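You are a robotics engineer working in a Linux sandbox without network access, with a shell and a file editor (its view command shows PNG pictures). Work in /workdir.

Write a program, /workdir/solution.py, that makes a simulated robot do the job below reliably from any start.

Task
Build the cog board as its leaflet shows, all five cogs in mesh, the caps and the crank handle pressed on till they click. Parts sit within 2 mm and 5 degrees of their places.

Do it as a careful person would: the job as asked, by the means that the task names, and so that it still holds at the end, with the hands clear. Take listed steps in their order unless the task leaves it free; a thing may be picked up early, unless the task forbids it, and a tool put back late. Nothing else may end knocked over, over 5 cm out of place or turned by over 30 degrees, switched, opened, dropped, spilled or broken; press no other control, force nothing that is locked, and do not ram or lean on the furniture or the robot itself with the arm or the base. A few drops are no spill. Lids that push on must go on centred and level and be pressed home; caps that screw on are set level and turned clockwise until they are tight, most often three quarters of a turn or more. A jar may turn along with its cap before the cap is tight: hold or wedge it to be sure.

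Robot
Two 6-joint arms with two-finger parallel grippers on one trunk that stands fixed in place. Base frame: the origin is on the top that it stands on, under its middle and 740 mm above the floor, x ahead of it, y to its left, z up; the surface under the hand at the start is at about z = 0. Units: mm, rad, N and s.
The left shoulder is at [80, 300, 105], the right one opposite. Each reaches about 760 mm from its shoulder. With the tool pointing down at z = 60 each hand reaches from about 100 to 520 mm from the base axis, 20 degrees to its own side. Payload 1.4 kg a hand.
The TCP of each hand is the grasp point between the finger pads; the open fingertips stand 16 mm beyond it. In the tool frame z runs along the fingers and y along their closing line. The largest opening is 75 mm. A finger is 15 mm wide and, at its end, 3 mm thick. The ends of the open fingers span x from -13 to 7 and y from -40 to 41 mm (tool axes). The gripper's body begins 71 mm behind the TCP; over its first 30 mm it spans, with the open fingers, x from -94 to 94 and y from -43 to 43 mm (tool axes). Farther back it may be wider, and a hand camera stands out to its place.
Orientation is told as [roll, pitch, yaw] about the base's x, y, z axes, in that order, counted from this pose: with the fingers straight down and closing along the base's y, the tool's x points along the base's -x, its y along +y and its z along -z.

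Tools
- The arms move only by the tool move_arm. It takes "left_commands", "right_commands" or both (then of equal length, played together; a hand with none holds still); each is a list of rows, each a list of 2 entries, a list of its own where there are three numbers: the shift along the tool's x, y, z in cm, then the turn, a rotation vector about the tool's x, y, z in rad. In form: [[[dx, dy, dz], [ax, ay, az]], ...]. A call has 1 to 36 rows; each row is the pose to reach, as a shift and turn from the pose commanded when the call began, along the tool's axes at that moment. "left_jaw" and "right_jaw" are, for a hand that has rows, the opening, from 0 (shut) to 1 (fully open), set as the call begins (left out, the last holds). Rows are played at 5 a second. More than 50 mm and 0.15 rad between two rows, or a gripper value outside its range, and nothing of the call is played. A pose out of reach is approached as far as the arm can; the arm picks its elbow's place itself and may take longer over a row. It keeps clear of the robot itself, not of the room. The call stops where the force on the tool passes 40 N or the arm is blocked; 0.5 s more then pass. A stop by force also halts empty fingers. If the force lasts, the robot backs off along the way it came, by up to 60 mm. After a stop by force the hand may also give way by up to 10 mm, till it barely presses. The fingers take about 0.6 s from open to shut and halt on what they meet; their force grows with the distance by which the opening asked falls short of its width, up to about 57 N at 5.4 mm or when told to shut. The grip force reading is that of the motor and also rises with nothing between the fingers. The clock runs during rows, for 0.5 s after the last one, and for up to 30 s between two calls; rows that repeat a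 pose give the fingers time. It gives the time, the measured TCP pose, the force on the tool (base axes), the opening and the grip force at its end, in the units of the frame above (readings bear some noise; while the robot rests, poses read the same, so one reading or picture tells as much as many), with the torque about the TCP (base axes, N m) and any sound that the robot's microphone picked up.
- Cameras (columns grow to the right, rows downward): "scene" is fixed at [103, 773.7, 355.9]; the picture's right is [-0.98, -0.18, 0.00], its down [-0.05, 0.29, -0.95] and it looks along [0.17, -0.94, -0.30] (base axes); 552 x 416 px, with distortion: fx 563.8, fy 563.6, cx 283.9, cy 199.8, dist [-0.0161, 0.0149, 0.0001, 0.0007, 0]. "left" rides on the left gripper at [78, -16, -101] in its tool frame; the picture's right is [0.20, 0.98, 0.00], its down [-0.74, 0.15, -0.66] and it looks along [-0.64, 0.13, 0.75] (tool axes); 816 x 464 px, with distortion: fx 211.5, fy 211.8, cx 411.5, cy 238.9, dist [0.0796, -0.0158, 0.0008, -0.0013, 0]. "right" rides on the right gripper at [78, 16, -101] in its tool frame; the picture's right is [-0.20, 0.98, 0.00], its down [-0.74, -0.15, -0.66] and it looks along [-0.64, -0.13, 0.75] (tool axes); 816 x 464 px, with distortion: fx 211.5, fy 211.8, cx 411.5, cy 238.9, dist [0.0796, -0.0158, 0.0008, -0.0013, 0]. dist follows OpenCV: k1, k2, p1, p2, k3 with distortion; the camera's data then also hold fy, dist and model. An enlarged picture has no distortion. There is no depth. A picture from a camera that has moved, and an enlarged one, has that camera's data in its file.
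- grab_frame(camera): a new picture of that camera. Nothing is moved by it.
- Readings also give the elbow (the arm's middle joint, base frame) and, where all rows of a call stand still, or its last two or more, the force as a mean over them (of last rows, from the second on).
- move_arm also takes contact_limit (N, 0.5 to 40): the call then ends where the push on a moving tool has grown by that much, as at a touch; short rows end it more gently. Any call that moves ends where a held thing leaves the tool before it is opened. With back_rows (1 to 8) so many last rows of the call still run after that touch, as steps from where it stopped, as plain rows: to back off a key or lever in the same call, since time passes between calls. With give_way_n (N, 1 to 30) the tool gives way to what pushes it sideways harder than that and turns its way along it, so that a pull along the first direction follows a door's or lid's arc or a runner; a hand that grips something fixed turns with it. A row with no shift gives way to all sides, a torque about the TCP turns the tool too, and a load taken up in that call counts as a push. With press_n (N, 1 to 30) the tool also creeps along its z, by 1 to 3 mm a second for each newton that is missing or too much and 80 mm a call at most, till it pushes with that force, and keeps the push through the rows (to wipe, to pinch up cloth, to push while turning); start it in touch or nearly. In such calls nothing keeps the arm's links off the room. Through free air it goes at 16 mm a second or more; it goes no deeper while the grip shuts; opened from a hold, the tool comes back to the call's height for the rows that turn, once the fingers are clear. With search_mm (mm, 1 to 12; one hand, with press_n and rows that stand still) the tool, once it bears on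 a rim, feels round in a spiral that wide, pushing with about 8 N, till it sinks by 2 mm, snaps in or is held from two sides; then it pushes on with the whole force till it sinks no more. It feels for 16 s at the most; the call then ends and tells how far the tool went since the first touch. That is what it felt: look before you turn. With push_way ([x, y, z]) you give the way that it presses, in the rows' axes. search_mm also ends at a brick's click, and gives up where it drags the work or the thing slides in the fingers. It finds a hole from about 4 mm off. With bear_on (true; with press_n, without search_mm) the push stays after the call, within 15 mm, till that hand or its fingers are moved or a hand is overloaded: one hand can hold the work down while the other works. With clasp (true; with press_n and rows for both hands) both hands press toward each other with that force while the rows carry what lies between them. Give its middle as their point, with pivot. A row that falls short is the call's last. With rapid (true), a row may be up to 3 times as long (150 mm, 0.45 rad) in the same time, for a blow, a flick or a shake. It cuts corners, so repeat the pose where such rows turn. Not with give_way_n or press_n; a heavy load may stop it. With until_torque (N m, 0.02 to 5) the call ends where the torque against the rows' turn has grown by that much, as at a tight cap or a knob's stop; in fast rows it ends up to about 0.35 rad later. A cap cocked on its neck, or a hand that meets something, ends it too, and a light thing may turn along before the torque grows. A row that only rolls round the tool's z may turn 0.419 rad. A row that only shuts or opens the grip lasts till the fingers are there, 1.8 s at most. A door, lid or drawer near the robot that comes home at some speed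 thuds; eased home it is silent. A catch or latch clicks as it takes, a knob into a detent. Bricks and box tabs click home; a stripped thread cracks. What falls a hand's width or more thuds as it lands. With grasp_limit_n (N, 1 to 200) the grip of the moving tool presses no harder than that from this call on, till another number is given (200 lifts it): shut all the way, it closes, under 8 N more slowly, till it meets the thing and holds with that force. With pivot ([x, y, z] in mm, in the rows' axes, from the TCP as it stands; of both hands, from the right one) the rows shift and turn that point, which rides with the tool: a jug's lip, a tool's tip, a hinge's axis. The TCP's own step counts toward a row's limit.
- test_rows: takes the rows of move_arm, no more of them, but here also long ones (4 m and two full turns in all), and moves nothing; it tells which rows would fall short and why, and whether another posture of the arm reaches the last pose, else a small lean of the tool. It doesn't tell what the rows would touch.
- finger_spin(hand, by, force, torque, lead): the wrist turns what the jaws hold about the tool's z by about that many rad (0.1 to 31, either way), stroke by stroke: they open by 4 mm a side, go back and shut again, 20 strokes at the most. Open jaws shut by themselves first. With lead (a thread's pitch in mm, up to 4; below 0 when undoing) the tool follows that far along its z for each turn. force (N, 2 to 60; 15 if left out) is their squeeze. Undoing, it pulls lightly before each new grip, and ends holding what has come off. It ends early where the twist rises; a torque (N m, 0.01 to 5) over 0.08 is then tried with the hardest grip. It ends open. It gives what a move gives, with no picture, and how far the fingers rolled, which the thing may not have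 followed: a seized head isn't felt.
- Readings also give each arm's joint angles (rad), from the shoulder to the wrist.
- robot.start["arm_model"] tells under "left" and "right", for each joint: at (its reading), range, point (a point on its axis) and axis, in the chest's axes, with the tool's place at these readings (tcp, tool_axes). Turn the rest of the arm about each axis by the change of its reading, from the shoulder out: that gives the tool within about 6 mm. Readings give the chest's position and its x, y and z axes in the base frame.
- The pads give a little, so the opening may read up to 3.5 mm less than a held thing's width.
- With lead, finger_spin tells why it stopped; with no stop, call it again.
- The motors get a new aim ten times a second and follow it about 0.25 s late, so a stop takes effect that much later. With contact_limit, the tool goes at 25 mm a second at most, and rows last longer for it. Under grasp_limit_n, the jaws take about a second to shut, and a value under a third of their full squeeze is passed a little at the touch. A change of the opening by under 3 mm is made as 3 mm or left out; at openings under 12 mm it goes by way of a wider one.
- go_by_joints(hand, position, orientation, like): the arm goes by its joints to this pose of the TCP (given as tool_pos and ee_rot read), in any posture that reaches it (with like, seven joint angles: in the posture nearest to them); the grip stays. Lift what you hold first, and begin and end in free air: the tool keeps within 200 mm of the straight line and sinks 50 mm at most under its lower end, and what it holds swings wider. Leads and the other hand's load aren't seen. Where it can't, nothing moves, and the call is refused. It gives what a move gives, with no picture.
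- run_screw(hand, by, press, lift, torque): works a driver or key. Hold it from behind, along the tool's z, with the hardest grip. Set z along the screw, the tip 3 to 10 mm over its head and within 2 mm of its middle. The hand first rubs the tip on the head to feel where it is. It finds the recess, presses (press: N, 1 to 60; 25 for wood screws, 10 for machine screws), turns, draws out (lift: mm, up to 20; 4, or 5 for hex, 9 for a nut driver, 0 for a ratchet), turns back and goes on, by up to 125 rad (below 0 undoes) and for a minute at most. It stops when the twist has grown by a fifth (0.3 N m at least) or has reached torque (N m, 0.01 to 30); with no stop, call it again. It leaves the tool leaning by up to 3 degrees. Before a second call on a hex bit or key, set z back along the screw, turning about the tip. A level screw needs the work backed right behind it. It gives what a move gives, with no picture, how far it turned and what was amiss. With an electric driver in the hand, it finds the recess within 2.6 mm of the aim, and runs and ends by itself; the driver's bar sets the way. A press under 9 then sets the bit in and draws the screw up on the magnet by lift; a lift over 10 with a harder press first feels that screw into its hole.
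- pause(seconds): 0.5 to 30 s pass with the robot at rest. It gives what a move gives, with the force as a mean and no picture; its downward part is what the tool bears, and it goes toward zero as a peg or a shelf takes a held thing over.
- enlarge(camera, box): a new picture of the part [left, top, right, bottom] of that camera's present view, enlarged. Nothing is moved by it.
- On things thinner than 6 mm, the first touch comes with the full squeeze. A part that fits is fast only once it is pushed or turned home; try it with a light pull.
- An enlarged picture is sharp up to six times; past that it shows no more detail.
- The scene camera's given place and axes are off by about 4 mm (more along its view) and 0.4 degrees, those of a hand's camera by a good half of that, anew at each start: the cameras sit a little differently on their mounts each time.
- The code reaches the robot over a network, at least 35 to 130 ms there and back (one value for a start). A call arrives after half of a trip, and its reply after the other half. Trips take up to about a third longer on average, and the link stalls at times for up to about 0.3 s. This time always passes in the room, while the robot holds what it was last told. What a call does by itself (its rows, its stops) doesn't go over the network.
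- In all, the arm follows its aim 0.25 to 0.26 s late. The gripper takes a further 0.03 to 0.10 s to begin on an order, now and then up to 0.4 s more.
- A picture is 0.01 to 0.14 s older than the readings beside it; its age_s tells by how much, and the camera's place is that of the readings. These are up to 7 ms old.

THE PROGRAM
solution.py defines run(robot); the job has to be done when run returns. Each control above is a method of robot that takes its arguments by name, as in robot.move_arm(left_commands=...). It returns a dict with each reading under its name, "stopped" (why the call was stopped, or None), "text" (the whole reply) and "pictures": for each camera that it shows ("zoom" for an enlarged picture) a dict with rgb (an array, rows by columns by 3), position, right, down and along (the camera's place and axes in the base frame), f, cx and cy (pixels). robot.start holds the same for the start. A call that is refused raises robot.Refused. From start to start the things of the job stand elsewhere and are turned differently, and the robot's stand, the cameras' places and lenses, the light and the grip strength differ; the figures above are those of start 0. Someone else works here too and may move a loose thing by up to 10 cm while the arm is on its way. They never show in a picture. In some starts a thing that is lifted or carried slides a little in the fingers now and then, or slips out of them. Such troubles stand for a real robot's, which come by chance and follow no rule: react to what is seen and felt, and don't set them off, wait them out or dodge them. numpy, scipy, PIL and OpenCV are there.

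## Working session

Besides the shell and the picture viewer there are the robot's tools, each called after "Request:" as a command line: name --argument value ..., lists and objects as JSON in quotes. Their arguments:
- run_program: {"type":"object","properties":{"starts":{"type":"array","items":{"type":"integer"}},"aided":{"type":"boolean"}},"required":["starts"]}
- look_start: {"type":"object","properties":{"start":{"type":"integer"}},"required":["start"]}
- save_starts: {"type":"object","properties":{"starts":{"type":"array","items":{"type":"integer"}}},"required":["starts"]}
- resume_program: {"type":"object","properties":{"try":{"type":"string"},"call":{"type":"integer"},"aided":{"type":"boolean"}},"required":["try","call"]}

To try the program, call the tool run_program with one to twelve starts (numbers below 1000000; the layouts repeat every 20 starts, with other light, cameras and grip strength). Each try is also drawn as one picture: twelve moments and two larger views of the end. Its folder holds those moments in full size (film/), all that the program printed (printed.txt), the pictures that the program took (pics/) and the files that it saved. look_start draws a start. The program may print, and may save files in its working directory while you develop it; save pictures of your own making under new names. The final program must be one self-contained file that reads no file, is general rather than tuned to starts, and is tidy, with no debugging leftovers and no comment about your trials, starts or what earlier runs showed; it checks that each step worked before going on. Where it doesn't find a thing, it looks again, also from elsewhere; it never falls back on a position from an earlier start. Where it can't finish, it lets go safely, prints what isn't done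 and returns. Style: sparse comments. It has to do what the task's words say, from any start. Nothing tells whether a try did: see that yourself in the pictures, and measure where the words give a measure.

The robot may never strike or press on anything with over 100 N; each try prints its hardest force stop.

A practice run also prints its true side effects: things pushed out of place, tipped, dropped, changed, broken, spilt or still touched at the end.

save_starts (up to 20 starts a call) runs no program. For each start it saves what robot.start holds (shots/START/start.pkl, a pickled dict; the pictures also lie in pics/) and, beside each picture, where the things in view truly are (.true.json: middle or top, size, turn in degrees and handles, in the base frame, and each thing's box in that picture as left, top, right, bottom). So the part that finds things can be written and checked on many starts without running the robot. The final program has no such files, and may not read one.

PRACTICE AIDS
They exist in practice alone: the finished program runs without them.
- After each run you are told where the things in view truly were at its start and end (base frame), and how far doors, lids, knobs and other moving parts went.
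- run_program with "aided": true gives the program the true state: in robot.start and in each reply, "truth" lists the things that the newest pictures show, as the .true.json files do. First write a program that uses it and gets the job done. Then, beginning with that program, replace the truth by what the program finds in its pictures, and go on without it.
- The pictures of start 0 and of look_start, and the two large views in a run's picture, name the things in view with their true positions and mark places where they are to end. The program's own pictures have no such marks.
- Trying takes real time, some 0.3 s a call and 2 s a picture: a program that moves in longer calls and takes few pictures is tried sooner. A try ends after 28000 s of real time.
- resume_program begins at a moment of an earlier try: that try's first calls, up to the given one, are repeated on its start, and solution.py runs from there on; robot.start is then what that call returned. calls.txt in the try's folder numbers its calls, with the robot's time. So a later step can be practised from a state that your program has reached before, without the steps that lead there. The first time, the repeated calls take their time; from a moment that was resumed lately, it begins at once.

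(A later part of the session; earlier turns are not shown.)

```bash
cd /workdir && cat src/e_job.py
```

```text
# ---------------------------------------------------------------- the job

CLEAR = 88.0
TILTS = (0.0, 0.15, 0.3, 0.42, -0.2, -0.35, -0.5, -0.62)
YAWS = np.arange(24) * PI / 12
STATIONS = (55, 0), (20, 0), (-15, 0)
MORE_STATIONS = (35, -70), (-20, -70), (-60, 0), (-65, -70), (75, 0), (0, 70)
COG_TOLERANCE = [0.7, 0.7, 2, 0.015, 0.015, 0.02]
CAP_TOLERANCE = [0.35, 0.35, 1.5, 0.015, 0.015, 0.1]


def stance(kind, p, yaw, tilt):
    """The tool's pose when it holds an upright part that stands at p."""
    rise = kind.tips + 6.3 * np.cos(tilt) + 6.4 * abs(np.sin(tilt))
    return tool_pose(np.add(p, [0, 0, rise]), yaw, tilt) @ pose([0, 0, -9])


def hand_points(width):
    """Points over the fingers, half open and shut on the part, the gripper's body and the camera."""
    points = []
    for solid in fingers(width) + fingers(width + 10):
        for upper, lower, n in zip(solid, solid[1:], (2, 5, 8)):
            points += [upper + (lower - upper) * (k + 1) / n for k in range(n)]
    points.append([(x, y, -71) for x in np.linspace(-94, 94, 13) for y in np.linspace(-43, 43, 7)])
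    points.append([(x, y, -85) for x in (85, 105) for y in (-35, 0, 35)])
    return np.vstack(points)


class Job:
    def __init__(self, robot):
        self.robot = robot
        self.arms = [Arm(robot, "left"), Arm(robot, "right")]
        self.scene = Scene(robot, self.arms)
        self.hands = {kind: hand_points(kind.width) for kind in KINDS}
        self.parked = set()
        self.far = 0.0
        self.troubled, self.tried, self.failed = False, [], []

    # moving about

    def use(self, arm):
        for other in self.arms:
            if other is not arm:
                self.park(other)
        self.parked.discard(arm)

    def station(self, arm, swing, turn=0):
        """Goes to a high viewpoint near the arm's base, arm and hand turned so many degrees toward the middle."""
        swing, turn = -arm.sign * np.radians([swing, turn])
        p = np.r_[arm.base[:2] + 205 * np.array([np.cos(swing), np.sin(swing)]), 140]
        arm.travel(tool_pose(p, swing + turn), self.height(arm), None if arm.load else 75)

    def park(self, arm):
        if arm not in self.parked:
            self.station(arm, -35)
            self.parked.add(arm)

    def height(self, arm):
        """Tool height at which the fingers and their load clear everything."""
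        return CLEAR + (max(norm(arm.grasp[:3, 3]), TIP) if arm.load else TIP + 5)

    def hover(self, arm, T, jaw=None):
        self.use(arm)
        self.tried, height = [(arm, T)], self.height(arm)
        arm.travel(arm.model(arm.above(arm.goal(T), height)), height, jaw)

    # looking round

    def overview(self, arm, swing, turn=0):
        scene = self.scene
        self.use(arm)
        self.station(arm, swing, turn)
        view = scene.wide(arm)
        scene.see_board(arm, [view])
        scene.overviews.append((arm, arm.joints, view, scene.covered(arm, view)))
        if scene.pegs is not None:
            scene.spot_things(*scene.overviews[-1])

    def look_round(self, found, stations, near=-1.0):
        """Takes overviews, the arm nearer to y = near first, till found() holds."""
        for arm in sorted(self.arms, key=lambda arm: abs(arm.base[1] - near)):
            for station in stations:
                if not found():
                    self.overview(arm, *station)
        return found()

    def study_board(self, arm, y, turn):
        """Looks at the board from over a point of its long axis; gives the views, if they show it."""
        scene = self.scene
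        way = (apply(scene.board, [0, y, 0]) - arm.base) * [1, 1, 0]
        p = arm.base + way * np.clip(norm(way) - 10, 190, 390) / norm(way)
        self.use(arm)
        arm.travel(tool_pose([p[0], p[1], 125], bearing(way) + turn, 0.15), self.height(arm), 75)
        wide = scene.wide(arm)
        if not scene.see_board(arm, [wide]):
            return []
        views = [wide, scene.zoom(arm, apply(scene.board, [0, y / 2, 30]), 95)]
        return views if scene.see_board(arm, views) else []

    def survey(self):
        scene, shots = self.scene, []
        for arm in self.arms:
            arm.sync()
            self.park(arm)
        for arm in self.arms:
            scene.calibrate(arm, scene.wide(arm))
            arm.grip(30)
            scene.calibrate(arm, scene.zoom(arm, arm.tool[:3, 3], 32))
            for station in STATIONS:
                self.overview(arm, *station)
        if not self.look_round(lambda: scene.board is not None, MORE_STATIONS):
            raise Setback("the board was not found")
        for turn in (0.3, -0.3):
            for arm in self.arms[::-1]:
                for end in (arm.sign, -arm.sign):
                    for view in self.study_board(arm, -60 * end, turn * end)[1:]:
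                        shots.append((view, inv(arm.camera) @ scene.board,
                                      scene.covered(arm, view), scene.blockers(arm)))
            if shots and scene.measure_pegs(shots):
                break
        else:
            raise Setback("the pegs were not found")
        for overview in scene.overviews:
            scene.spot_things(*overview)
        self.look_round(lambda: all(len(scene.best(kind)) == scene.wanted(kind) for kind in KINDS), MORE_STATIONS)
        self.far = max([t.pose[0, 3] for kind in KINDS for t in scene.best(kind)] + [scene.board[0, 3] + 100])
        note("things", " | ".join("%s %.2f %d %d" % (t.kind.colour[:3], t.belief, *t.pose[:2, 3]) for t in scene.things if t.belief > 0.55))  #dbg

    def choose(self, seat):
        """The loose part for a seat; caps go to the pegs in their order across the table."""
        scene, kind = self.scene, seat.kind
        for stations in (STATIONS, MORE_STATIONS):
            self.look_round(lambda: scene.best(kind), stations, self.active().base[1])
        things = sorted(scene.best(kind) or scene.best(kind, 0.5), key=lambda t: t.pose[1, 3])
        if not things:
            raise Setback("no %s was found" % kind.name)
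        across = [scene.place(s)[1, 3] for s in scene.seats if s.kind is kind and s.pose is None]
        rank = sum(y < scene.place(seat)[1, 3] for y in across)
        return things[round(rank * (len(things) - 1) / max(len(across) - 1, 1))]

    def active(self):
        return min(self.arms, key=lambda arm: (arm.load is None, arm in self.parked))

    # planning

    def obstacles(self, but=None):
        """Upright cylinders (x, y, radius, top) round everything known."""
        scene = self.scene
        parts = [(t.kind, t.pose) for t in scene.things if t is not but and t.belief > 0.72 and scene.wanted(t.kind)]
        parts += [(seat.kind, scene.board @ seat.pose) for seat in scene.filled() if seat is not but]
        out = [(*apply(T, [x, 0, 0])[:2], r, T[2, 3] + top) for kind, T in parts for x, r, _, top in kind.bulk]
        out += [(*apply(scene.board, np.r_[peg, 0])[:2], 5, STUD_TOP + 3) for peg in scene.pegs]
        return np.array(out + [(0, 0, 55, 600)])

    def strain(self, arm, kind, T, part, obstacles, lift):
        """How awkward it is to hold the tool at T, on a part at that pose, and `lift` above; inf if impossible."""
        if norm(T[:2, 3] - arm.base[:2] * [1, -1]) < 180:
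            return np.inf
        cost = sum(1.5 * np.exp(-np.sum((between(F, T) / [80, 80, 80, 0.4, 0.4, 0.4]) ** 2))
                   for user, F in self.failed if user is arm)
        for h in (lift, 0):
            q = inverse(arm.base, raised(T, h))
            if q is None:
                return np.inf
            room = np.minimum(q - arm.error[:6] - LOW, HIGH - q + arm.error[:6]).min()
            if room < 0.06 or q[2] < 0.55:
                return np.inf
            cost += 3 * max(0.25 - room, 0) + 1.5 * max(0.95 - q[2], 0)
        points = apply(T, self.hands[kind])
        distance = norm(obstacles[:, :2] - part[:2, 3], axis=1)
        pins = [(*apply(part, [x, 0, 0])[:2], r - 2, part[2, 3] + top - 1) for x, r, _, top in kind.bulk[2:]]
        near = np.vstack([obstacles[(distance > 4) & (distance < 200)], *pins])
        gaps = np.maximum(norm(points[:, None, :2] - near[:, :2], axis=2) - near[:, 2], points[:, 2:] - near[:, 3] + 1)
        local = apply(inv(self.scene.board), points)
        to_board = np.maximum((np.abs(local[:, :2]) - BOARD_HALF).max(1), local[:, 2] - BOARD_TOP + 3)
        gap = min(gaps.min(initial=99), to_board.min(), points[np.abs(self.hands[kind][:, 0]) > 20, 2].min() - 9)
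        if gap < 2:
            return np.inf
        wrist = forward(arm.base, q, True)[1][3]
        ahead = max(points[:, 0].max(), apply(wrist, [0, 0, 74])[0] + 70 * abs(np.cos(q[0])), wrist[0, 3] + 45)
        bulges = apply(T, [(100, -28 * arm.sign, -68), (-25, 0, -40)]) - arm.base
        crowding = ([70, 135] - np.hypot(norm(bulges[:, :2], axis=1), np.maximum(bulges[:, 2] + 16, 0))).max()
        return (cost + 0.25 * q[5] ** 2 + 0.25 * max(7 - gap, 0) + max(ahead - self.far - 60, 0) / 12
                + max(crowding, 0) / 10 + 2.5 * lean(T @ pose(R=DOWN)) ** 2 + norm(T[:2, 3] - arm.base[:2]) / 500)

    def grips(self, arm, kind, part, tilt, obstacles, lift, shift=0.0):
        if norm(part[:2, 3] - arm.base[:2]) > 560:
            return np.full(len(YAWS), np.inf)
        return np.array([self.strain(arm, kind, stance(kind, part[:3, 3], yaw + shift, tilt), part, obstacles, lift)
                         for yaw in YAWS]) + 3 * max(-tilt, 0)

    def routes(self, thing, seat=None):
        """(cost, arm, yaw, tilt) of the ways to take a thing so that the same grip can put it into a seat."""
        kind, obstacles = thing.kind, self.obstacles(thing)
        out = []
        for arm in self.arms:
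            for tilt in TILTS:
                costs = self.grips(arm, kind, thing.pose, tilt, obstacles, 30)
                if seat and np.isfinite(costs).any():
                    goal = self.scene.place(seat)
                    put = self.grips(arm, kind, goal, tilt, obstacles, seat.lift, heading(goal) - heading(thing.pose))
                    easiest = (np.maximum(put, np.roll(put, 1)) if kind.teeth else put).min()
                    costs = costs + (np.minimum(put, easiest + 6) if seat.exact else easiest)
                out += [(cost, arm, yaw, tilt) for cost, yaw in zip(costs, YAWS) if np.isfinite(cost)]
        return sorted(out, key=lambda route: route[0])

    def first_route(self, thing, routes):
        """The best route that keeps clear of the robot itself, with room to spare if there is any."""
        for spare in (14, 6):
            for route in routes:
                _, arm, yaw, tilt = route
                if arm.can_reach(stance(thing.kind, thing.pose[:3, 3], yaw, tilt), spare):
                    return route
        return None

    def best_turn(self, arm, goal, seat=None):
        """The cost and pose of the goal turned about its axis so that the load goes there most easily."""
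        kind, obstacles = arm.load, self.obstacles()
        lift, exact = (seat.lift, seat.exact) if seat else (30, False)
        turns = [goal @ spin(2 * PI * k / (kind.teeth or 36)) for k in range(kind.teeth or 36)]
        costs = [self.strain(arm, kind, T @ inv(arm.grasp), T, obstacles, lift) + 6 * (exact and k > 0)
                 for k, T in enumerate(turns)]
        for k in np.argsort(costs):
            if np.isinf(costs[k]) or arm.can_reach(turns[k] @ inv(arm.grasp), 8):
                return costs[k], turns[k]
        return np.inf, goal

    def free_spot(self, arm, seat):
        """A pose on bare ground for the load, from where some arm can take it on to the seat."""
        scene, kind, obstacles = self.scene, arm.load, self.obstacles()
        spots = np.mgrid[90:420:20, -280:281:20, 2:3].reshape(3, -1).T.astype(float)
        room = kind.radius + 22
        ok = (norm(spots[:, None, :2] - obstacles[:, :2], axis=2) - obstacles[:, 2]).min(1) > room + 8
        ok &= (np.abs(apply(inv(scene.board), spots)[:, :2]) - BOARD_HALF).max(1) > room
        disc = np.vstack([ring(r, 0, n=40) for r in np.linspace(2, kind.radius + 12, 14)])
        bare = np.zeros(len(spots), bool)
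        for looker, joints, view, covered in scene.overviews:
            u = view.pixels(apply(inv(looker.model(joints) @ looker.mount), spots[:, None] + disc))
            smooth = view.slope(0.8) < 0.045
            bare |= (view.inside(u, 2) & (pick(view.valid & (1 - covered) & smooth, u) > 0)).all(1)
        spots = spots[ok & bare]
        users = self.arms if seat else [arm]
        worst = np.max([np.abs(norm(spots[:, :2] - user.base[:2], axis=1) - 300) for user in users], 0)
        options = []
        for p in spots[np.argsort(worst)][:36:3]:
            cost, T = self.best_turn(arm, pose(p))
            if seat and np.isfinite(cost):
                cost += min((route[0] for route in self.routes(Thing(kind, T, 0), seat)), default=np.inf)
            if np.isfinite(cost):
                options.append((cost, T))
        if not options:
            raise Setback("there is no free place for the %s" % kind.name)
        return min(options, key=lambda option: option[0])[1]

    # handling

    def fetch(self, thing, seat):
        """Picks a thing up, if possible with a grip that can also put it into its seat."""
        scene, kind = self.scene, thing.kind
        for _ in range(4):
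            direct = [route for route in self.routes(thing, seat) if route[0] < 12]
            route = self.first_route(thing, direct) or self.first_route(thing, self.routes(thing))
            if route is None:
                scene.things.remove(thing)
                raise Setback("the %s is out of reach" % kind.name)
            _, arm, yaw, tilt = route
            note("route", kind.name, "%.1f" % route[0], arm.side, "%.0f" % np.degrees(yaw), tilt, thing.pose[:3, 3])  #dbg
            before = thing.pose
            self.hover(arm, stance(kind, before[:3, 3], yaw, tilt), kind.width + 14)
            if not scene.see_thing(arm, thing):
                raise Setback("the %s is not where it was" % kind.name)
            moved = between(before, thing.pose)
            T = stance(kind, thing.pose[:3, 3], yaw, tilt)
            free = np.isfinite(self.strain(arm, kind, T, thing.pose, self.obstacles(thing), 30))
            if free and norm(moved[:2]) < 12 and not (seat.exact and abs(moved[5]) > 0.15) and arm.can_reach(T, 5):
                return self.take(arm, thing, yaw, tilt)
        raise Setback("the %s keeps moving" % kind.name)

    def take(self, arm, thing, yaw, tilt):
        scene, kind = self.scene, thing.kind
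        T = stance(kind, thing.pose[:3, 3], yaw, tilt)
        arm.travel(raised(T, 5), T[2, 3] + kind.height - kind.tips + 12)
        view = scene.zoom(arm, apply(thing.pose, [0, 0, kind.height / 2]), max(kind.radius, kind.height / 2) + 10)
        fit, P = scene.measure(arm, [view], kind, thing.pose, [1.5, 1.5, 1.5, 0.01, 0.01, 0.03], [3.5, 2, 1.2, 0.7])
        if fit.quality < 0.55:
            raise Setback("the %s is not between the fingers" % kind.name)
        thing.pose = P
        T = stance(kind, P[:3, 3], yaw, tilt)
        arm.line(T)
        arm.settle(arm.goal(T), [0, 0, 9], [0.9, 0.9, 1.0, 0.02, 0.02, 0.1])
        grasp = inv(arm.tool) @ P
        arm.grip(0)
        note("grip", kind.name, arm.width, grasp[:3, 3])  #dbg
        if not arm.holds(kind):
            raise Setback("the grip on the %s failed" % kind.name)
        scene.things.remove(thing)
        arm.load, arm.grasp = kind, grasp

    def lower(self, arm, level, turn=0.0):
        """Moves the load straight down to a height, as far as it goes freely."""
        T = raised(spin(heading(arm.held) + turn, arm.held[:3, 3]), level - arm.held[2, 3]) @ inv(arm.grasp)
        arm.follow(arm.path(arm.joints, arm.goal(T), 4), free=False)
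        note("lower", "%.1f %.2f" % (level, turn), (inv(self.scene.board) @ arm.held)[:3, 3], "lean %.1f" % np.degrees(lean(arm.held)), arm.force)  #dbg

    def withdraw(self, arm):
        """Eases off, opens if there is a load, and rises clear."""
        kind, arm.load = arm.load, None
        arm.play([(arm.aim + arm.q) / 2, arm.q])
        if kind:
            arm.grip(kind.width + 10)
        arm.travel(arm.model(arm.above(arm.joints, max(self.height(arm), arm.tool[2, 3] + 25))), arm.tool[2, 3] + 25)
        if not arm.synced:
            arm.sync()

    def set_down(self, arm, seat=None):
        """Leaves the load on bare ground, from where it can go on to the seat if one is given."""
        scene, kind = self.scene, arm.load
        self.overview(arm, 40)
        T = self.free_spot(arm, seat)
        note("spot", T[:3, 3])  #dbg
        arm.travel(raised(T, 15) @ inv(arm.grasp), self.height(arm))
        if scene.see_load(arm, [scene.zoom(arm, apply(arm.held, [0, 0, 12]), kind.radius + 20)]):
            arm.line(raised(T, 8) @ inv(arm.grasp))
        self.lower(arm, -3)
        scene.things.append(Thing(kind, arm.held, 1))
        self.withdraw(arm)

    # putting on

    def sight(self, arm, seat):
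        """Measures the board, the load, and the cog that the load has to match."""
        scene, kind = self.scene, seat.kind
        target = apply(scene.place(seat), [0, 0, seat.depth])
        load = apply(arm.held, [0, 0, 8]) if arm.load else target
        radius = norm(load - target) / 2 + (kind.radius + 22 if kind.teeth else 45 if kind is HANDLE else 26)
        views = [scene.wide(arm), scene.zoom(arm, (load + target) / 2, radius)]
        if arm.load and not scene.see_load(arm, views[1:]):
            raise Setback("the %s cannot be made out in the fingers" % kind.name)
        if not scene.see_board(arm, views):
            raise Setback("the board is not in sight")
        if kind is HANDLE or kind.teeth and seat.peg:
            scene.see_seat(arm, views, scene.seats[max(seat.peg - 1, 0)])

    def line_up(self, arm, seat, target, tolerance):
        """Brings the load, or else the fingertips, down to where the tool pose target() has them."""
        for _ in range(3):
            before = target()
            self.hover(arm, before)
            self.sight(arm, seat)
            if apart(before, target()) < 15:
                break
        for attempt in range(5):
            point = arm.grasp[:3, 3] if arm.load else np.array([0, 0, TIP])
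            goal = arm.goal(target())
            ready = arm.model(goal - np.eye(6)[1] * 12 / norm(target()[:2, 3] - arm.base[:2]))
            miss = apply(arm.tool, point) - apply(ready, point)
            note("miss", miss)  #dbg
            if norm(miss) < 5 + attempt:
                arm.settle(goal, point, tolerance, later=[1])
                note("settled", apply(inv(self.scene.board) @ arm.tool, point), "peg", self.scene.goal(seat)[:2, 3])  #dbg
                arm.dip(goal)
                note("engaged", apply(inv(self.scene.board) @ arm.tool, point))  #dbg
                self.scene.tracker.loosen_board(1, 0.005)
                return
            arm.travel(ready, min(arm.tool[2, 3], ready[2, 3] + 22))
            self.sight(arm, seat)
        raise Setback("the %s could not be lined up" % seat.name)

    def put_on(self, arm, seat):
        scene, kind = self.scene, seat.kind
        chosen = heading(inv(scene.board) @ self.best_turn(arm, scene.place(seat), seat)[1])

        def target():
            turn = chosen - heading(scene.goal(seat))
            turn -= wrap(turn, 2 * PI / kind.teeth) if kind.teeth else 0
            return scene.place(seat) @ spin(turn, [0, 0, seat.depth - 2.5]) @ inv(arm.grasp)

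        arm.snapped = False
        self.line_up(arm, seat, target, COG_TOLERANCE if kind.teeth else CAP_TOLERANCE)
        if kind.teeth:
            self.slide_down(arm, seat)
        else:
            self.lower(arm, seat.level + 1)
            self.press(arm, (6, 10))
            if not arm.snapped and arm.held[2, 3] > seat.level + 5:
                raise Setback("the %s missed its pin" % seat.name)
            self.press(arm, (13, 16, 19, 22, 25))
        seat.pose = spin(heading(inv(scene.board) @ arm.held), scene.goal(seat)[:3, 3])
        seat.done = arm.snapped and not kind.teeth
        self.withdraw(arm)
        if kind.teeth:
            views = [scene.wide(arm), scene.zoom(arm, apply(scene.place(seat), [0, 0, 12]), kind.radius + 25)]
            seat.done = scene.see_board(arm, views) and scene.see_seat(arm, views, seat)

    def slide_down(self, arm, seat):
        """Lowers a cog along its peg, rocking it if its teeth land on those of its neighbour."""
        rocks = [-0.26, 0.2, -0.14, 0.07]
        stalls = 0
        while arm.held[2, 3] > seat.level + 0.8:
            z = arm.held[2, 3]
            turn = rocks.pop() if stalls > 1 else 0.0
            self.lower(arm, max(z - 9, seat.level - 2.5), turn)
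            stalls = stalls + 1 if z - arm.held[2, 3] < 0.7 else 0
            if stalls and z < seat.level + 5:
                return
            if stalls > 1 and not (rocks and z < seat.level + DISC + 5):
                raise Setback("the %s does not go down its peg" % seat.name)

    def press(self, arm, forces):
        """Pushes harder and harder till a snap is heard."""
        for force in forces:
            if arm.snapped or not arm.synced:
                return
            try:
                arm.push(force)
            except Setback as trouble:
                print(trouble)
            note("press", force, (inv(self.scene.board) @ (arm.held if arm.load else arm.tool))[:3, 3], arm.force, _extra(arm.text))  #dbg

    def push_home(self, seat):
        """Presses a cap or the handle that is not yet home with the shut fingertips."""
        scene, kind = self.scene, seat.kind

        def tips(yaw, tilt):
            return tool_pose(apply(scene.place(seat), [0, 0, kind.height]), yaw, tilt) @ pose([0, 0, -TIP])

        obstacles = self.obstacles(seat)
        cost, arm, yaw, tilt = min(
            ((self.strain(arm, kind, tips(yaw, tilt), scene.place(seat), obstacles, 25) + 3 * abs(tilt), arm, yaw, tilt)
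             for arm in self.arms for yaw in YAWS for tilt in (0, 0.15, -0.2)), key=lambda option: option[0])
        if np.isinf(cost):
            raise Setback("the %s is out of reach" % seat.name)
        self.hover(arm, tips(yaw, tilt), 0)
        arm.snapped = False
        self.line_up(arm, seat, lambda: tips(yaw, tilt), [0.6, 0.6, 2, 0.02, 0.02, 0.1])
        self.press(arm, (5, 10, 15, 19, 23, 27, 30, 33, 36, 39, 42))
        seat.done = arm.snapped
        self.withdraw(arm)

    def inspect(self, seat):
        """Looks again at a cog that did not seem to sit right; if it does not, it counts as loose."""
        scene = self.scene
        for arm in sorted(self.arms, key=lambda arm: apart(scene.place(seat), pose(arm.base))):
            views = self.study_board(arm, scene.pegs[seat.peg, 1], 0)
            seat.done = bool(views) and scene.see_seat(arm, views, seat)
            if seat.done:
                return
        scene.things.append(Thing(seat.kind, scene.board @ seat.pose, 0.8))
        seat.pose = None

    # the whole job

    def advance(self, seat):
        """Takes the next step toward having a seat filled."""
        arm = self.active()
        if seat.pose is not None:
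            (self.inspect if seat.kind.teeth else self.push_home)(seat)
        elif arm.load is None:
            self.fetch(self.choose(seat), seat)
        elif self.best_turn(arm, self.scene.place(seat), seat)[0] > 15:
            self.set_down(arm, seat)
        else:
            self.put_on(arm, seat)

    def recover(self, arm):
        """Brings an arm back into free air and finds out whether it still holds its load."""
        if arm.load:
            arm.grip(0)
            if not arm.holds(arm.load):
                print("the %s has slipped out" % arm.load.name)
                arm.load = None
        if not arm.load:
            arm.grip(max(arm.width + 5, 34))
        arm.back_off()
        self.station(arm, np.clip(-arm.sign * np.degrees(arm.q[0]), -55, 70))

    def persist(self, step, done, setbacks):
        """Repeats a step till done() holds, or too much has gone wrong."""
        for _ in range(3 * setbacks):
            if done() or not setbacks:
                break
            try:
                for arm in self.arms:
                    if self.troubled and arm not in self.parked:
                        self.recover(arm)
                self.troubled = False
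                step()
            except (Setback, self.robot.Refused) as trouble:
                print(trouble)
                note("SETBACK", trouble)  #dbg
                self.troubled, setbacks = True, setbacks - 1
                self.tried, self.failed = [], self.failed + self.tried
        return done()

    def let_go(self):
        arm = self.active()
        if arm.load:
            self.set_down(arm)
        for arm in self.arms:
            self.park(arm)

    def build(self):
        scene = self.scene
        if self.persist(self.survey, lambda: self.far > 0, 3):
            for seat in scene.seats:
                note("=====", seat.name)  #dbg
                if not self.persist(lambda: self.advance(seat), lambda: seat.done, 8):
                    break
        self.persist(self.let_go, lambda: len(self.parked) == 2, 4)
        return [seat.name for seat in scene.seats if not seat.done]


def run(robot):
    missing = Job(robot).build()
    print("Not done: " + ", ".join(missing) if missing else "The cog board is built.")
```

```bash
cd /workdir && cat src/z_debug.py dev/dig.py dev/build.sh dev/ed.py; ls; ls tries 2>/dev/null | tail -30
```

```text
import pickle as _pk, os as _os, time as _tm
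_D = dict(n=0, t=0.0, calls=[], log=[], k=0, save=True, fits=[])
np.set_printoptions(precision=2, suppress=True, linewidth=250)
def note(*a):
    line = "[%d %.0fs] " % (_D["n"], _D["t"]) + " ".join(("%.2f" % x if isinstance(x, float) else str(x)) for x in a)
    if not _D["log"] or line != _D["log"][-1]: _D["log"].append(line)
def _extra(text): return [l for l in text.split("\n") if not l.startswith(("left_", "right_", "chest", "time_s", "left joints", "right joints"))]
def trace(arm, reply, part):
    if _extra(reply["text"]) or reply["stopped"]: note("REPLY", reply["stopped"], _extra(reply["text"]), arm.width)
def snap(name, views, items, blockers=()):
    if not _D["save"]: return
    v = views[-1]; im = np.clip(v.image, 0, 255).astype(np.uint8)[..., ::-1].copy()
    for mesh, T in items:
        P, u, n = mesh.outline(v, T)
        for p in u[~hidden(apply(T, P), blockers, 0.6)]: cv2.circle(im, tuple(int(x) for x in np.round(p * 16)), 10, (255, 0, 255) if name in ("load", "white", "yellow", "green") else (255, 255, 0), -1, cv2.LINE_AA, 4)
    _D["k"] += 1; cv2.imwrite("d%03d_%02d_%s.jpg" % (_D["n"], _D["k"] % 100, name), im, [cv2.IMWRITE_JPEG_QUALITY, 88])
_view_init, _fit_init = View.__init__, Fit.__init__
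def _vi(s, picture, *a, **k):
    s.src = picture.get("src"); _view_init(s, picture, *a, **k)
def _fi(s, views, layers, prior, covariance, blockers, reaches, **k):
    _fit_init(s, views, layers, prior, covariance, blockers, reaches, **k)
    import sys
    f = sys._getframe(1)
    if _D["save"]: _D["fits"].append(dict(n=_D["n"], who=f.f_code.co_name, by=f.f_back.f_code.co_name, views=[v.src for v in views], colours=[c for _, c in layers], meshes=[m.__dict__ for m, _ in layers], prior=prior, cov=covariance, blockers=blockers, reaches=reaches, kw=k, pose=s.pose, quality=s.quality))
View.__init__, Fit.__init__ = _vi, _fi
class record:
    def __init__(s, r): s.r = r; s.start = r.start; s.Refused = r.Refused; _D["start"] = r.start
    def __getattr__(s, name):
        def call(**kw):
            out = getattr(s.r, name)(**kw); _D["n"] += 1; _D["t"] = out.get("time_s", _D["t"])
            keep = {k: v for k, v in out.items() if k != "pictures"}
            for c, p in out.get("pictures", {}).items(): p["src"] = (_D["n"] - 1, c, kw.get("camera"))
            keep["pictures"] = {c: {**{k: v for k, v in p.items() if k != "rgb"}, "png": cv2.imencode(".png", p["rgb"])[1] if _D["save"] else None} for c, p in out.get("pictures", {}).items()}
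            _D["calls"].append((name, kw, keep)); return out
        return call
_run = run
def run(robot):
    try: _run(record(robot))
    finally:
        if _D["save"]:
            open("log.txt", "w").write("\n".join(_D["log"]) + "\n")
            _pk.dump((_D["start"], _D["calls"]), open("rec.pkl", "wb"))
            _pk.dump(_D["fits"], open("fits.pkl", "wb"))
            print("calls", _D["n"], "cpu %.0f" % _tm.process_time())
import sys,glob,re,numpy as np
for pat in sys.argv[1:]:
  for d in sorted(glob.glob('/workdir/runs/%s*'%pat),key=lambda d:(d.split('/')[-1][:3],int(re.search(r'start(\d+)',d).group(1)))):
    try: L=open(d+'/log.txt').read().splitlines()
    except Exception as e: print(d,'no log'); continue
    snaps=[l.split()[3] for l in L if ' press ' in l and 'snap' in l]
    num=lambda s:np.array([float(x) for x in re.findall(r'-?\d+\.?\d*',s)])
    eng=[]
    for i,l in enumerate(L):
        if '] settled' in l:
            peg=num(l.split('peg')[1]); e=[x for x in L[i:i+7] if '] engaged' in x]
            if e: v=num(e[0].split('engaged')[1]); eng.append('%.1f'%np.hypot(*(v[:2]-peg)))
    routes=[l.split('route ')[1].split('[')[0].split() for l in L if '] route' in l]
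    print(d.split('/')[-1],'snap',','.join(snaps),'| eng',','.join(eng),'| maxcost %.1f'%max([float(r[-4]) for r in routes]+[0]),'spots',sum('] spot' in l for l in L),'| minq %.2f'%min([float(re.search(r' (\d\.\d\d) \[',l).group(1)) for l in L if '] load' in l]+[1]))
    for l in L:
        big=False
        if '] load' in l:
            v=num(l.split('surprise')[1].split('[')[1]); big=np.linalg.norm(v[:3])>2.5 or np.linalg.norm(v[3:6])>4
        if 'SETBACK' in l or ('REPLY' in l and "None ['heard: snap']" not in l) or big: print('    ',l[:210])
#!/bin/bash
cd /workdir
if [ "$1" = final ]; then cat src/[a-y]_*.py | grep -v '#dbg$' > solution.py; else cat src/[a-z]_*.py > solution.py; fi
python3 -m py_compile solution.py && wc -l solution.py
def sub(f,a,b,n=1):
    f='/workdir/src/'+{'a':'a_geom','b':'b_vision','c':'c_arm','d':'d_eyes','e':'e_job','z':'z_debug'}[f]+'.py'
    s=open(f).read(); assert a in s,(f,a); assert n==0 or s.count(a)==1,('many',a); open(f,'w').write(s.replace(a,b))
def between_(f,a,b,new):
    f='/workdir/src/'+{'a':'a_geom','b':'b_vision','c':'c_arm','d':'d_eyes','e':'e_job','z':'z_debug'}[f]+'.py'
    s=open(f).read(); assert s.count(a)==1,('count',s.count(a),a); i=s.index(a); j=s.index(b,i+len(a)) if b else len(s); open(f,'w').write(s[:i]+new+s[j:])
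__pycache__
dev
pics
runs
shots
solution.py
src
start0
```

```bash
cd /workdir && ls runs | tail -15; d=$(ls -d runs/017*start4*); grep -n -B22 -A14 SETBACK $d/log.txt | cut -c1-220
```

```text
014_start12
014_start15
015_start10
016_start10
016_start11
016_start15
016_start9
017_start0
017_start1
017_start2
017_start3
017_start4
017_start5
017_start6
017_start7
196-[245 311s] ===== cap over the blue cog
197-[245 311s] route cap 1.9 right 60 0.30 [252.78 138.39   2.  ]
198-[248 314s] measure cap 0.97 [153] [252.65 135.29   3.27] lean 0.1 [0.06 0.23 0.41]
199-[250 316s] measure cap 0.95 [188] [251.3  135.99   2.48] lean 0.1 [0.05 0.06 0.3 ]
200-[253 320s] grip cap 18.60 [ 2.95 -0.47 19.21]
201-[258 325s] load cap 0.93 [68] surprise 1.4 [-1.35  0.58 -0.97 -0.    0.05  0.1 ] [0.11 0.08 0.43]
202-[258 325s] board right True [552 123  69] [566 123  72] doubt 2.3 surprise 0.8 [0.05 0.03 0.05]
203-[258 325s] miss [-1.54 -1.55 23.75]
204-[261 327s] load cap 0.95 [91] surprise 0.3 [ 0.03  0.01 -0.03  0.03 -0.13 -0.05] [0.1  0.08 0.37]
205-[261 327s] board right True [501 111  72] [559 114  78] doubt 1.1 surprise 0.9 [0.04 0.03 0.04]
206-[261 327s] miss [-0.74  0.04 -2.09]
207-[261 327s] settled [ -7.09 -10.97  64.37] peg [ -8.45 -11.54]
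208-[262 329s] dipped 2.5 [-0.5  0.1  0.6]
209-[263 330s] dipped -6.5 [0.8 0.2 0.7]
210-[263 330s] engaged [ -8.13 -11.38  54.19]
211-[264 332s] lower 49.3 0.00 [ -8.   -10.92  49.89] lean 0.2 [ 1.4 -0.6  3.2]
212-[265 333s] press 6 [ -8.19 -11.11  49.58] [ 1.  -0.7  5.2] []
213-[266 334s] press 10 [ -8.21 -11.31  49.42] [0.2 0.5 6.6] []
214-[267 335s] REPLY None ['heard: snap'] 18.60
215-[267 335s] press 13 [ -8.46 -11.69  48.37] [-1.6 -1.3 13.2] ['heard: snap']
216-[270 340s] ===== cap over the green cog
217-[270 340s] route cap 1.6 right 300 0.15 [ 439.21 -474.55    2.  ]
218:[271 344s] SETBACK the right arm fell short of its aim
219-[275 349s] route cap 1.8 right 255 0.00 [ 439.21 -474.55    2.  ]
220-[278 353s] measure cap 0.96 [129] [ 438.41 -474.08    4.39] lean 0.1 [0.06 0.26 0.62]
221-[280 355s] measure cap 0.96 [185] [ 436.97 -475.68    4.21] lean 0.1 [0.05 0.06 0.29]
222-[284 359s] grip cap 18.60 [ 0.46 -1.   18.05]
223-[287 366s] load cap 0.94 [78] surprise 0.4 [-0.03  1.18  0.23 -0.   -0.05  0.04] [0.08 0.08 0.38]
224-[287 366s] board right True [495  96  52] [503  96  53] doubt 2.3 surprise 0.5 [0.05 0.03 0.06]
225-[287 366s] miss [-1.95  0.51 19.08]
226-[290 368s] load cap 0.95 [98] surprise 0.4 [ 0.03 -0.   -0.06  0.01 -0.05  0.02] [0.07 0.07 0.34]
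227-[290 368s] board right True [369  68  24] [411  69  25] doubt 1.0 surprise 1.2 [0.09 0.04 0.08]
228-[290 368s] miss [-1.65  0.91 -2.13]
229-[296 374s] settled [ 26.19 -62.94  64.29] peg [ 23.88 -63.13]
230-[297 375s] dipped -2.6 [-0.6  0.1  0.3]
231-[297 375s] engaged [ 23.6  -62.93  52.8 ]
232-[298 376s] lower 49.3 0.00 [ 24.41 -62.91  50.47] lean 0.2 [0.3 1.  1.9]
```

```bash
cd /workdir && d=$(ls -d runs/017*start1*); grep -n -B32 -A24 SETBACK $d/log.txt | cut -c1-220
```

```text
181-[225 291s] load cap 0.95 [95] surprise 0.1 [ 0.03 -0.01 -0.01  0.02 -0.05 -0.12] [0.07 0.08 0.36]
182-[225 291s] board left True [340  91  57] [340  91  59] doubt 1.0 surprise 1.2 [0.04 0.05 0.05]
183-[225 291s] miss [ 1.13 -0.93 -0.62]
184-[228 294s] settled [20.25 35.81 65.43] peg [19.45 37.05]
185-[229 295s] dipped 11.5 [-0.5 -0.1  1. ]
186-[230 297s] dipped -9.1 [-1.   0.1  0.9]
187-[230 297s] engaged [18.17 38.42 51.71]
188-[231 298s] lower 49.3 0.00 [18.68 37.83 49.84] lean 0.3 [ 2.  -2.2  2. ]
189-[232 299s] press 6 [18.62 37.91 49.08] [-0.8  0.4  4. ] []
190-[233 300s] press 10 [18.65 37.87 49.06] [-0.1  0.3  6.2] []
191-[234 302s] REPLY None ['heard: snap'] 18.70
192-[234 302s] press 13 [18.55 38.29 48.06] [-1.1  0.3 12. ] ['heard: snap']
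193-[237 306s] ===== cap over the blue cog
194-[240 306s] route cap 1.2 left 60 0.15 [198.45 387.05   2.  ]
195-[243 312s] measure cap 0.96 [136] [200.07 387.38   4.33] lean 0.1 [0.06 0.26 0.52]
196-[246 315s] measure cap 0.93 [179] [200.58 386.41   4.15] lean 0.2 [0.05 0.07 0.31]
197-[250 319s] grip cap 18.70 [ 2.36 -0.44 19.3 ]
198-[253 326s] load cap 0.93 [79] surprise 0.7 [-0.52  0.48  0.6  -0.02  0.02  0.08] [0.08 0.1  0.43]
199-[253 326s] board left True [516  33  54] [519  33  57] doubt 2.3 surprise 0.6 [0.06 0.05 0.06]
200-[253 326s] miss [ 2.32  0.97 20.98]
201-[256 328s] load cap 0.92 [99] surprise 0.3 [-0.06  0.01 -0.01  0.   -0.23  0.14] [0.07 0.09 0.36]
202-[256 328s] board left True [343  30  71] [343  30  75] doubt 1.0 surprise 0.8 [0.06 0.06 0.08]
203-[256 328s] miss [ 0.79 -1.32 -0.19]
204-[259 331s] settled [ -7.69 -12.82  65.52] peg [ -8.45 -11.36]
205-[260 333s] dipped 10.7 [-1.4  2.2  3.5]
206-[261 334s] dipped 9.8 [-1.9  2.4  5.4]
207-[262 336s] dipped 9.8 [-0.8  0.9  4.2]
208-[263 337s] dipped 3.7 [-1.6  2.7  6.1]
209-[263 337s] engaged [ -7.89 -12.34  57.07]
210-[264 338s] lower 49.3 0.00 [ -7.98 -12.18  56.85] lean 0.4 [ 1.2 -0.4 10.6]
211-[265 340s] press 6 [ -7.88 -12.13  56.85] [-0.2  0.   7.7] []
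212-[266 341s] press 10 [ -8.04 -11.85  56.52] [-0.1 -0.7 10.2] []
213:[266 341s] SETBACK the cap over the blue cog missed its pin
214-[273 349s] load cap 0.93 [80] surprise 0.3 [-0.04  0.02  0.12 -0.    0.22  0.03] [0.08 0.09 0.4 ]
215-[273 349s] board left True [509 136  71] [525 136  72] doubt 2.3 surprise 1.0 [0.05 0.03 0.05]
216-[273 349s] miss [-2.31  0.72 22.42]
217-[276 351s] load cap 0.95 [98] surprise 0.2 [ 0.03  0.   -0.05 -0.03  0.03  0.09] [0.07 0.08 0.35]
218-[276 351s] board left True [475 149  54] [482 152  55] doubt 1.0 surprise 0.5 [0.06 0.03 0.05]
219-[276 351s] miss [-0.42  0.04  0.92]
220-[280 355s] settled [ -8.16 -12.85  67.05] peg [ -8.48 -11.37]
221-[281 357s] dipped -3.8 [-0.5  1.5 -0.4]
222-[281 357s] engaged [ -8.88 -11.34  54.65]
223-[282 358s] lower 49.3 0.00 [ -8.91 -11.21  49.47] lean 0.1 [ 1.1 -0.8  2.9]
224-[283 359s] press 6 [ -8.92 -11.13  49.14] [0.  0.1 5.3] []
225-[284 360s] press 10 [ -8.84 -10.88  48.97] [ 0.8 -1.   7.7] []
226-[285 362s] REPLY None ['heard: snap'] 18.70
227-[285 362s] press 13 [ -8.84 -10.83  47.72] [-0.5  0.2 11.8] ['heard: snap']
228-[288 366s] ===== cap over the green cog
229-[288 366s] route cap 1.8 right 0 0.30 [ 381.15 -246.76    2.  ]
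230-[292 373s] measure cap 0.97 [152] [ 377.34 -247.09    5.84] lean 0.1 [0.07 0.22 0.41]
231-[294 376s] measure cap 0.90 [181] [ 377.53 -246.55    4.73] lean 0.2 [0.06 0.07 0.32]
232-[296 378s] grip cap 18.70 [ 3.27 -0.11 18.79]
233-[299 382s] load cap 0.94 [74] surprise 0.6 [-0.71  0.05 -0.01 -0.01  0.05  0.07] [0.09 0.08 0.42]
234-[299 382s] board right True [412 117  38] [475 117  41] doubt 2.4 surprise 0.9 [0.06 0.06 0.09]
235-[299 382s] miss [-2.29  0.91 22.26]
236-[302 385s] load cap 0.95 [93] surprise 0.2 [ 0.   -0.02 -0.01 -0.01 -0.1   0.06] [0.09 0.08 0.37]
237-[302 385s] board right True [394  51  44] [419  52  46] doubt 1.1 surprise 3.0 [0.05 0.06 0.07]
```

```bash
cd /workdir && d=$(ls -d runs/017*start2*); grep -n -B36 -A34 SETBACK $d/log.txt | cut -c1-220
```

```text
108-[117 162s] lower 33.0 0.00 [ -8.53 -11.68  35.77] lean 0.0 [ 0.9 -0.7  0.8]
109-[118 164s] lower 26.8 0.00 [ -8.4 -11.8  30.4] lean 0.1 [ 1.1 -0.6  0.5]
110-[119 165s] lower 21.4 0.00 [ -7.96 -12.08  23.56] lean 0.2 [-0.9  1.9  1.5]
111-[120 166s] lower 18.5 0.00 [ -7.88 -12.18  21.35] lean 0.1 [0.6 0.2 1.4]
112-[125 171s] board left True [561   0 184] [561   0 191] doubt 2.0 surprise 3.5 [0.03 0.05 0.08]
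113-[125 171s] measure blue cog 0.98 [486] [ 279.83 -145.85   21.31] lean 0.1 [0.03 0.09 0.17]
114-[125 171s] seat blue cog [ 0.07 -0.67  0.31] lean 0.1 turn 0.2
115-[125 171s] ===== green cog
116-[126 171s] route green cog 1.2 right 285 0.00 [ 148.75 -408.88    2.  ]
117-[130 180s] measure green cog 0.98 [497] [ 147.89 -410.93    0.7 ] lean 0.6 [0.03 0.09 0.21]
118-[133 182s] measure green cog 0.94 [429] [ 147.08 -409.45    0.78] lean 0.6 [0.04 0.05 0.16]
119-[135 185s] grip green cog 20.20 [ 0.35 -0.35 30.18]
120-[139 194s] load green cog 0.96 [272] surprise 0.6 [ 0.62  0.3  -0.25  0.01 -0.08  0.44] [0.04 0.07 0.2 ]
121-[139 194s] board right True [360   0  77] [363   0  81] doubt 1.7 surprise 2.0 [0.05 0.13 0.09]
122-[139 194s] measure blue cog 0.95 [167] [ 280.33 -145.8    21.64] lean 1.0 [0.19 0.2  0.64]
123-[139 194s] seat blue cog [ 0.05 -0.09  0.63] lean 1.0 turn 0.1
124-[139 194s] miss [-3.88  0.62 21.36]
125-[142 196s] load green cog 0.95 [303] surprise 0.2 [-0.09 -0.04  0.19  0.01  0.03  0.09] [0.04 0.06 0.18]
126-[142 196s] board right True [374   0  28] [375   0  37] doubt 1.1 surprise 0.9 [0.06 0.18 0.14]
127-[142 196s] measure blue cog 0.54 [188] [ 281.09 -146.05   21.42] lean 1.2 [0.25 0.22 0.72]
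128-[142 196s] seat blue cog [ 0.88 -0.33  0.42] lean 1.2 turn 1.8
129-[142 196s] miss [-1.91 -0.9  -1.69]
130-[144 198s] settled [ 24.92 -62.18  64.66] peg [ 23.99 -63.13]
131-[145 199s] dipped 3.7 [-0.5 -0.9  0.3]
132-[146 201s] dipped -2.9 [-0.6  0.3  0.2]
133-[146 201s] engaged [ 23.11 -63.31  53.18]
134-[147 202s] lower 44.2 0.00 [ 23.98 -62.84  45.59] lean 0.2 [ 0.8 -0.1  1. ]
135-[148 204s] lower 36.6 0.00 [ 24.2  -62.77  37.98] lean 0.1 [-0.4  0.3  1.1]
136-[149 205s] lower 29.0 0.00 [ 23.99 -62.96  32.25] lean 0.1 [0.5 0.7 4.1]
137-[150 206s] lower 23.2 0.00 [ 24.38 -62.73  31.05] lean 0.2 [0.6 1.  8.7]
138-[151 208s] lower 22.0 0.00 [ 24.42 -62.72  30.81] lean 0.3 [-0.5  0.4  8.8]
139-[152 209s] lower 21.8 0.00 [ 24.46 -62.7   30.61] lean 0.3 [-0.4  0.9  9.3]
140-[153 211s] lower 21.6 0.07 [ 24.19 -62.6   30.24] lean 0.2 [-0.4  1.  11.8]
141-[154 212s] lower 21.2 -0.14 [ 23.92 -62.94  30.38] lean 0.8 [-2.4  0.3  8.6]
142-[155 214s] lower 21.4 0.20 [ 24.65 -62.88  30.53] lean 1.0 [0.5 0.9 6.6]
143-[156 215s] lower 21.5 -0.26 [ 24.36 -62.79  30.28] lean 0.6 [-2.8  0.1  7.3]
144:[156 215s] SETBACK the green cog does not go down its peg
145-[163 227s] load green cog 0.19 [265] surprise 1.8 [-0.29 -0.55 -0.05  0.01 -0.24  2.2 ] [0.1  0.19 0.59]
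146-[163 227s] load green cog 0.97 [267] surprise 2.5 [-1.25  0.06 -0.31 -0.45 -4.2  11.37] [0.04 0.06 0.2 ]
147-[163 227s] board right True [420   0  60] [420   0  68] doubt 2.6 surprise 1.1 [0.07 0.09 0.14]
148-[163 227s] measure blue cog 0.98 [365] [ 280.66 -145.21   20.8 ] lean 0.4 [0.07 0.14 0.25]
149-[163 227s] seat blue cog [ 0.24  0.36 -0.2 ] lean 0.4 turn 3.0
150-[163 227s] miss [-0.92 -3.   22.27]
151-[166 229s] load green cog 0.98 [304] surprise 0.3 [ 0.03  0.02 -0.08 -0.11 -0.06 -0.09] [0.04 0.06 0.18]
152-[166 229s] board right True [463   0  97] [464   0 105] doubt 1.2 surprise 1.4 [0.06 0.07 0.12]
153-[166 229s] measure blue cog 0.97 [384] [ 280.57 -145.18   21.08] lean 0.4 [0.07 0.12 0.23]
154-[166 229s] seat blue cog [0.34 0.41 0.08] lean 0.4 turn -0.1
155-[166 229s] miss [ 1.14 -0.96  0.99]
156-[169 232s] settled [ 25.58 -62.75  66.83] peg [ 23.99 -63.13]
157-[170 234s] dipped 3.4 [-0.6  0.   0.5]
158-[171 235s] dipped -7.5 [-1.  -0.7  0. ]
159-[171 235s] engaged [ 23.25 -63.26  53.84]
160-[172 236s] lower 44.8 0.00 [ 23.29 -63.29  43.62] lean 0.1 [2.1 0.3 1.4]
161-[173 238s] lower 34.6 0.00 [ 23.47 -63.29  35.14] lean 0.1 [-0.3 -0.8  1.8]
162-[174 239s] lower 26.1 0.00 [ 24.03 -63.2   26.44] lean 0.2 [-0.5  0.   1.9]
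163-[175 241s] lower 18.5 0.00 [ 23.86 -63.26  21.03] lean 0.0 [-0.4 -0.6  5. ]
164-[180 245s] board right True [444   0 161] [445   0 174] doubt 2.0 surprise 2.4 [0.04 0.05 0.13]
165-[180 245s] measure green cog 0.84 [419] [ 312.03 -196.94   20.35] lean 0.2 [0.05 0.09 0.28]
166-[180 245s] seat green cog [-0.03 -0.06 -0.65] lean 0.2 turn -0.0
167-[180 245s] ===== orange cog
168-[180 245s] route orange cog 1.1 right 345 0.00 [ 354.37 -410.05    2.  ]
169-[183 248s] measure orange cog 0.99 [553] [ 351.07 -411.29    4.77] lean 0.3 [0.03 0.07 0.16]
170-[185 251s] measure orange cog 0.98 [471] [ 351.37 -410.82    5.02] lean 0.4 [0.03 0.04 0.13]
171-[188 254s] grip orange cog 19.30 [-0.44 -0.03 30.42]
172-[191 258s] load orange cog 0.28 [298] surprise 2.3 [-0.82 -0.11 -0.3   0.15  0.66 -3.42] [0.1  0.13 0.4 ]
173-[191 258s] load orange cog 0.98 [309] surprise 2.3 [  2.62   0.07  -0.58  -0.43   0.75 -10.14] [0.04 0.05 0.16]
174-[191 258s] board right True [419  75  49] [426  76  58] doubt 1.6 surprise 1.6 [0.05 0.04 0.07]
175-[191 258s] measure green cog 0.85 [127] [ 312.72 -196.98   21.34] lean 0.7 [0.19 0.18 0.6 ]
176-[191 258s] seat green cog [-0.06  0.41  0.34] lean 0.7 turn -0.2
177-[191 258s] miss [-5.54  1.77 22.6 ]
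178-[194 260s] load orange cog 0.98 [341] surprise 0.2 [-0.02 -0.    0.02 -0.07 -0.09  0.01] [0.03 0.04 0.15]
```

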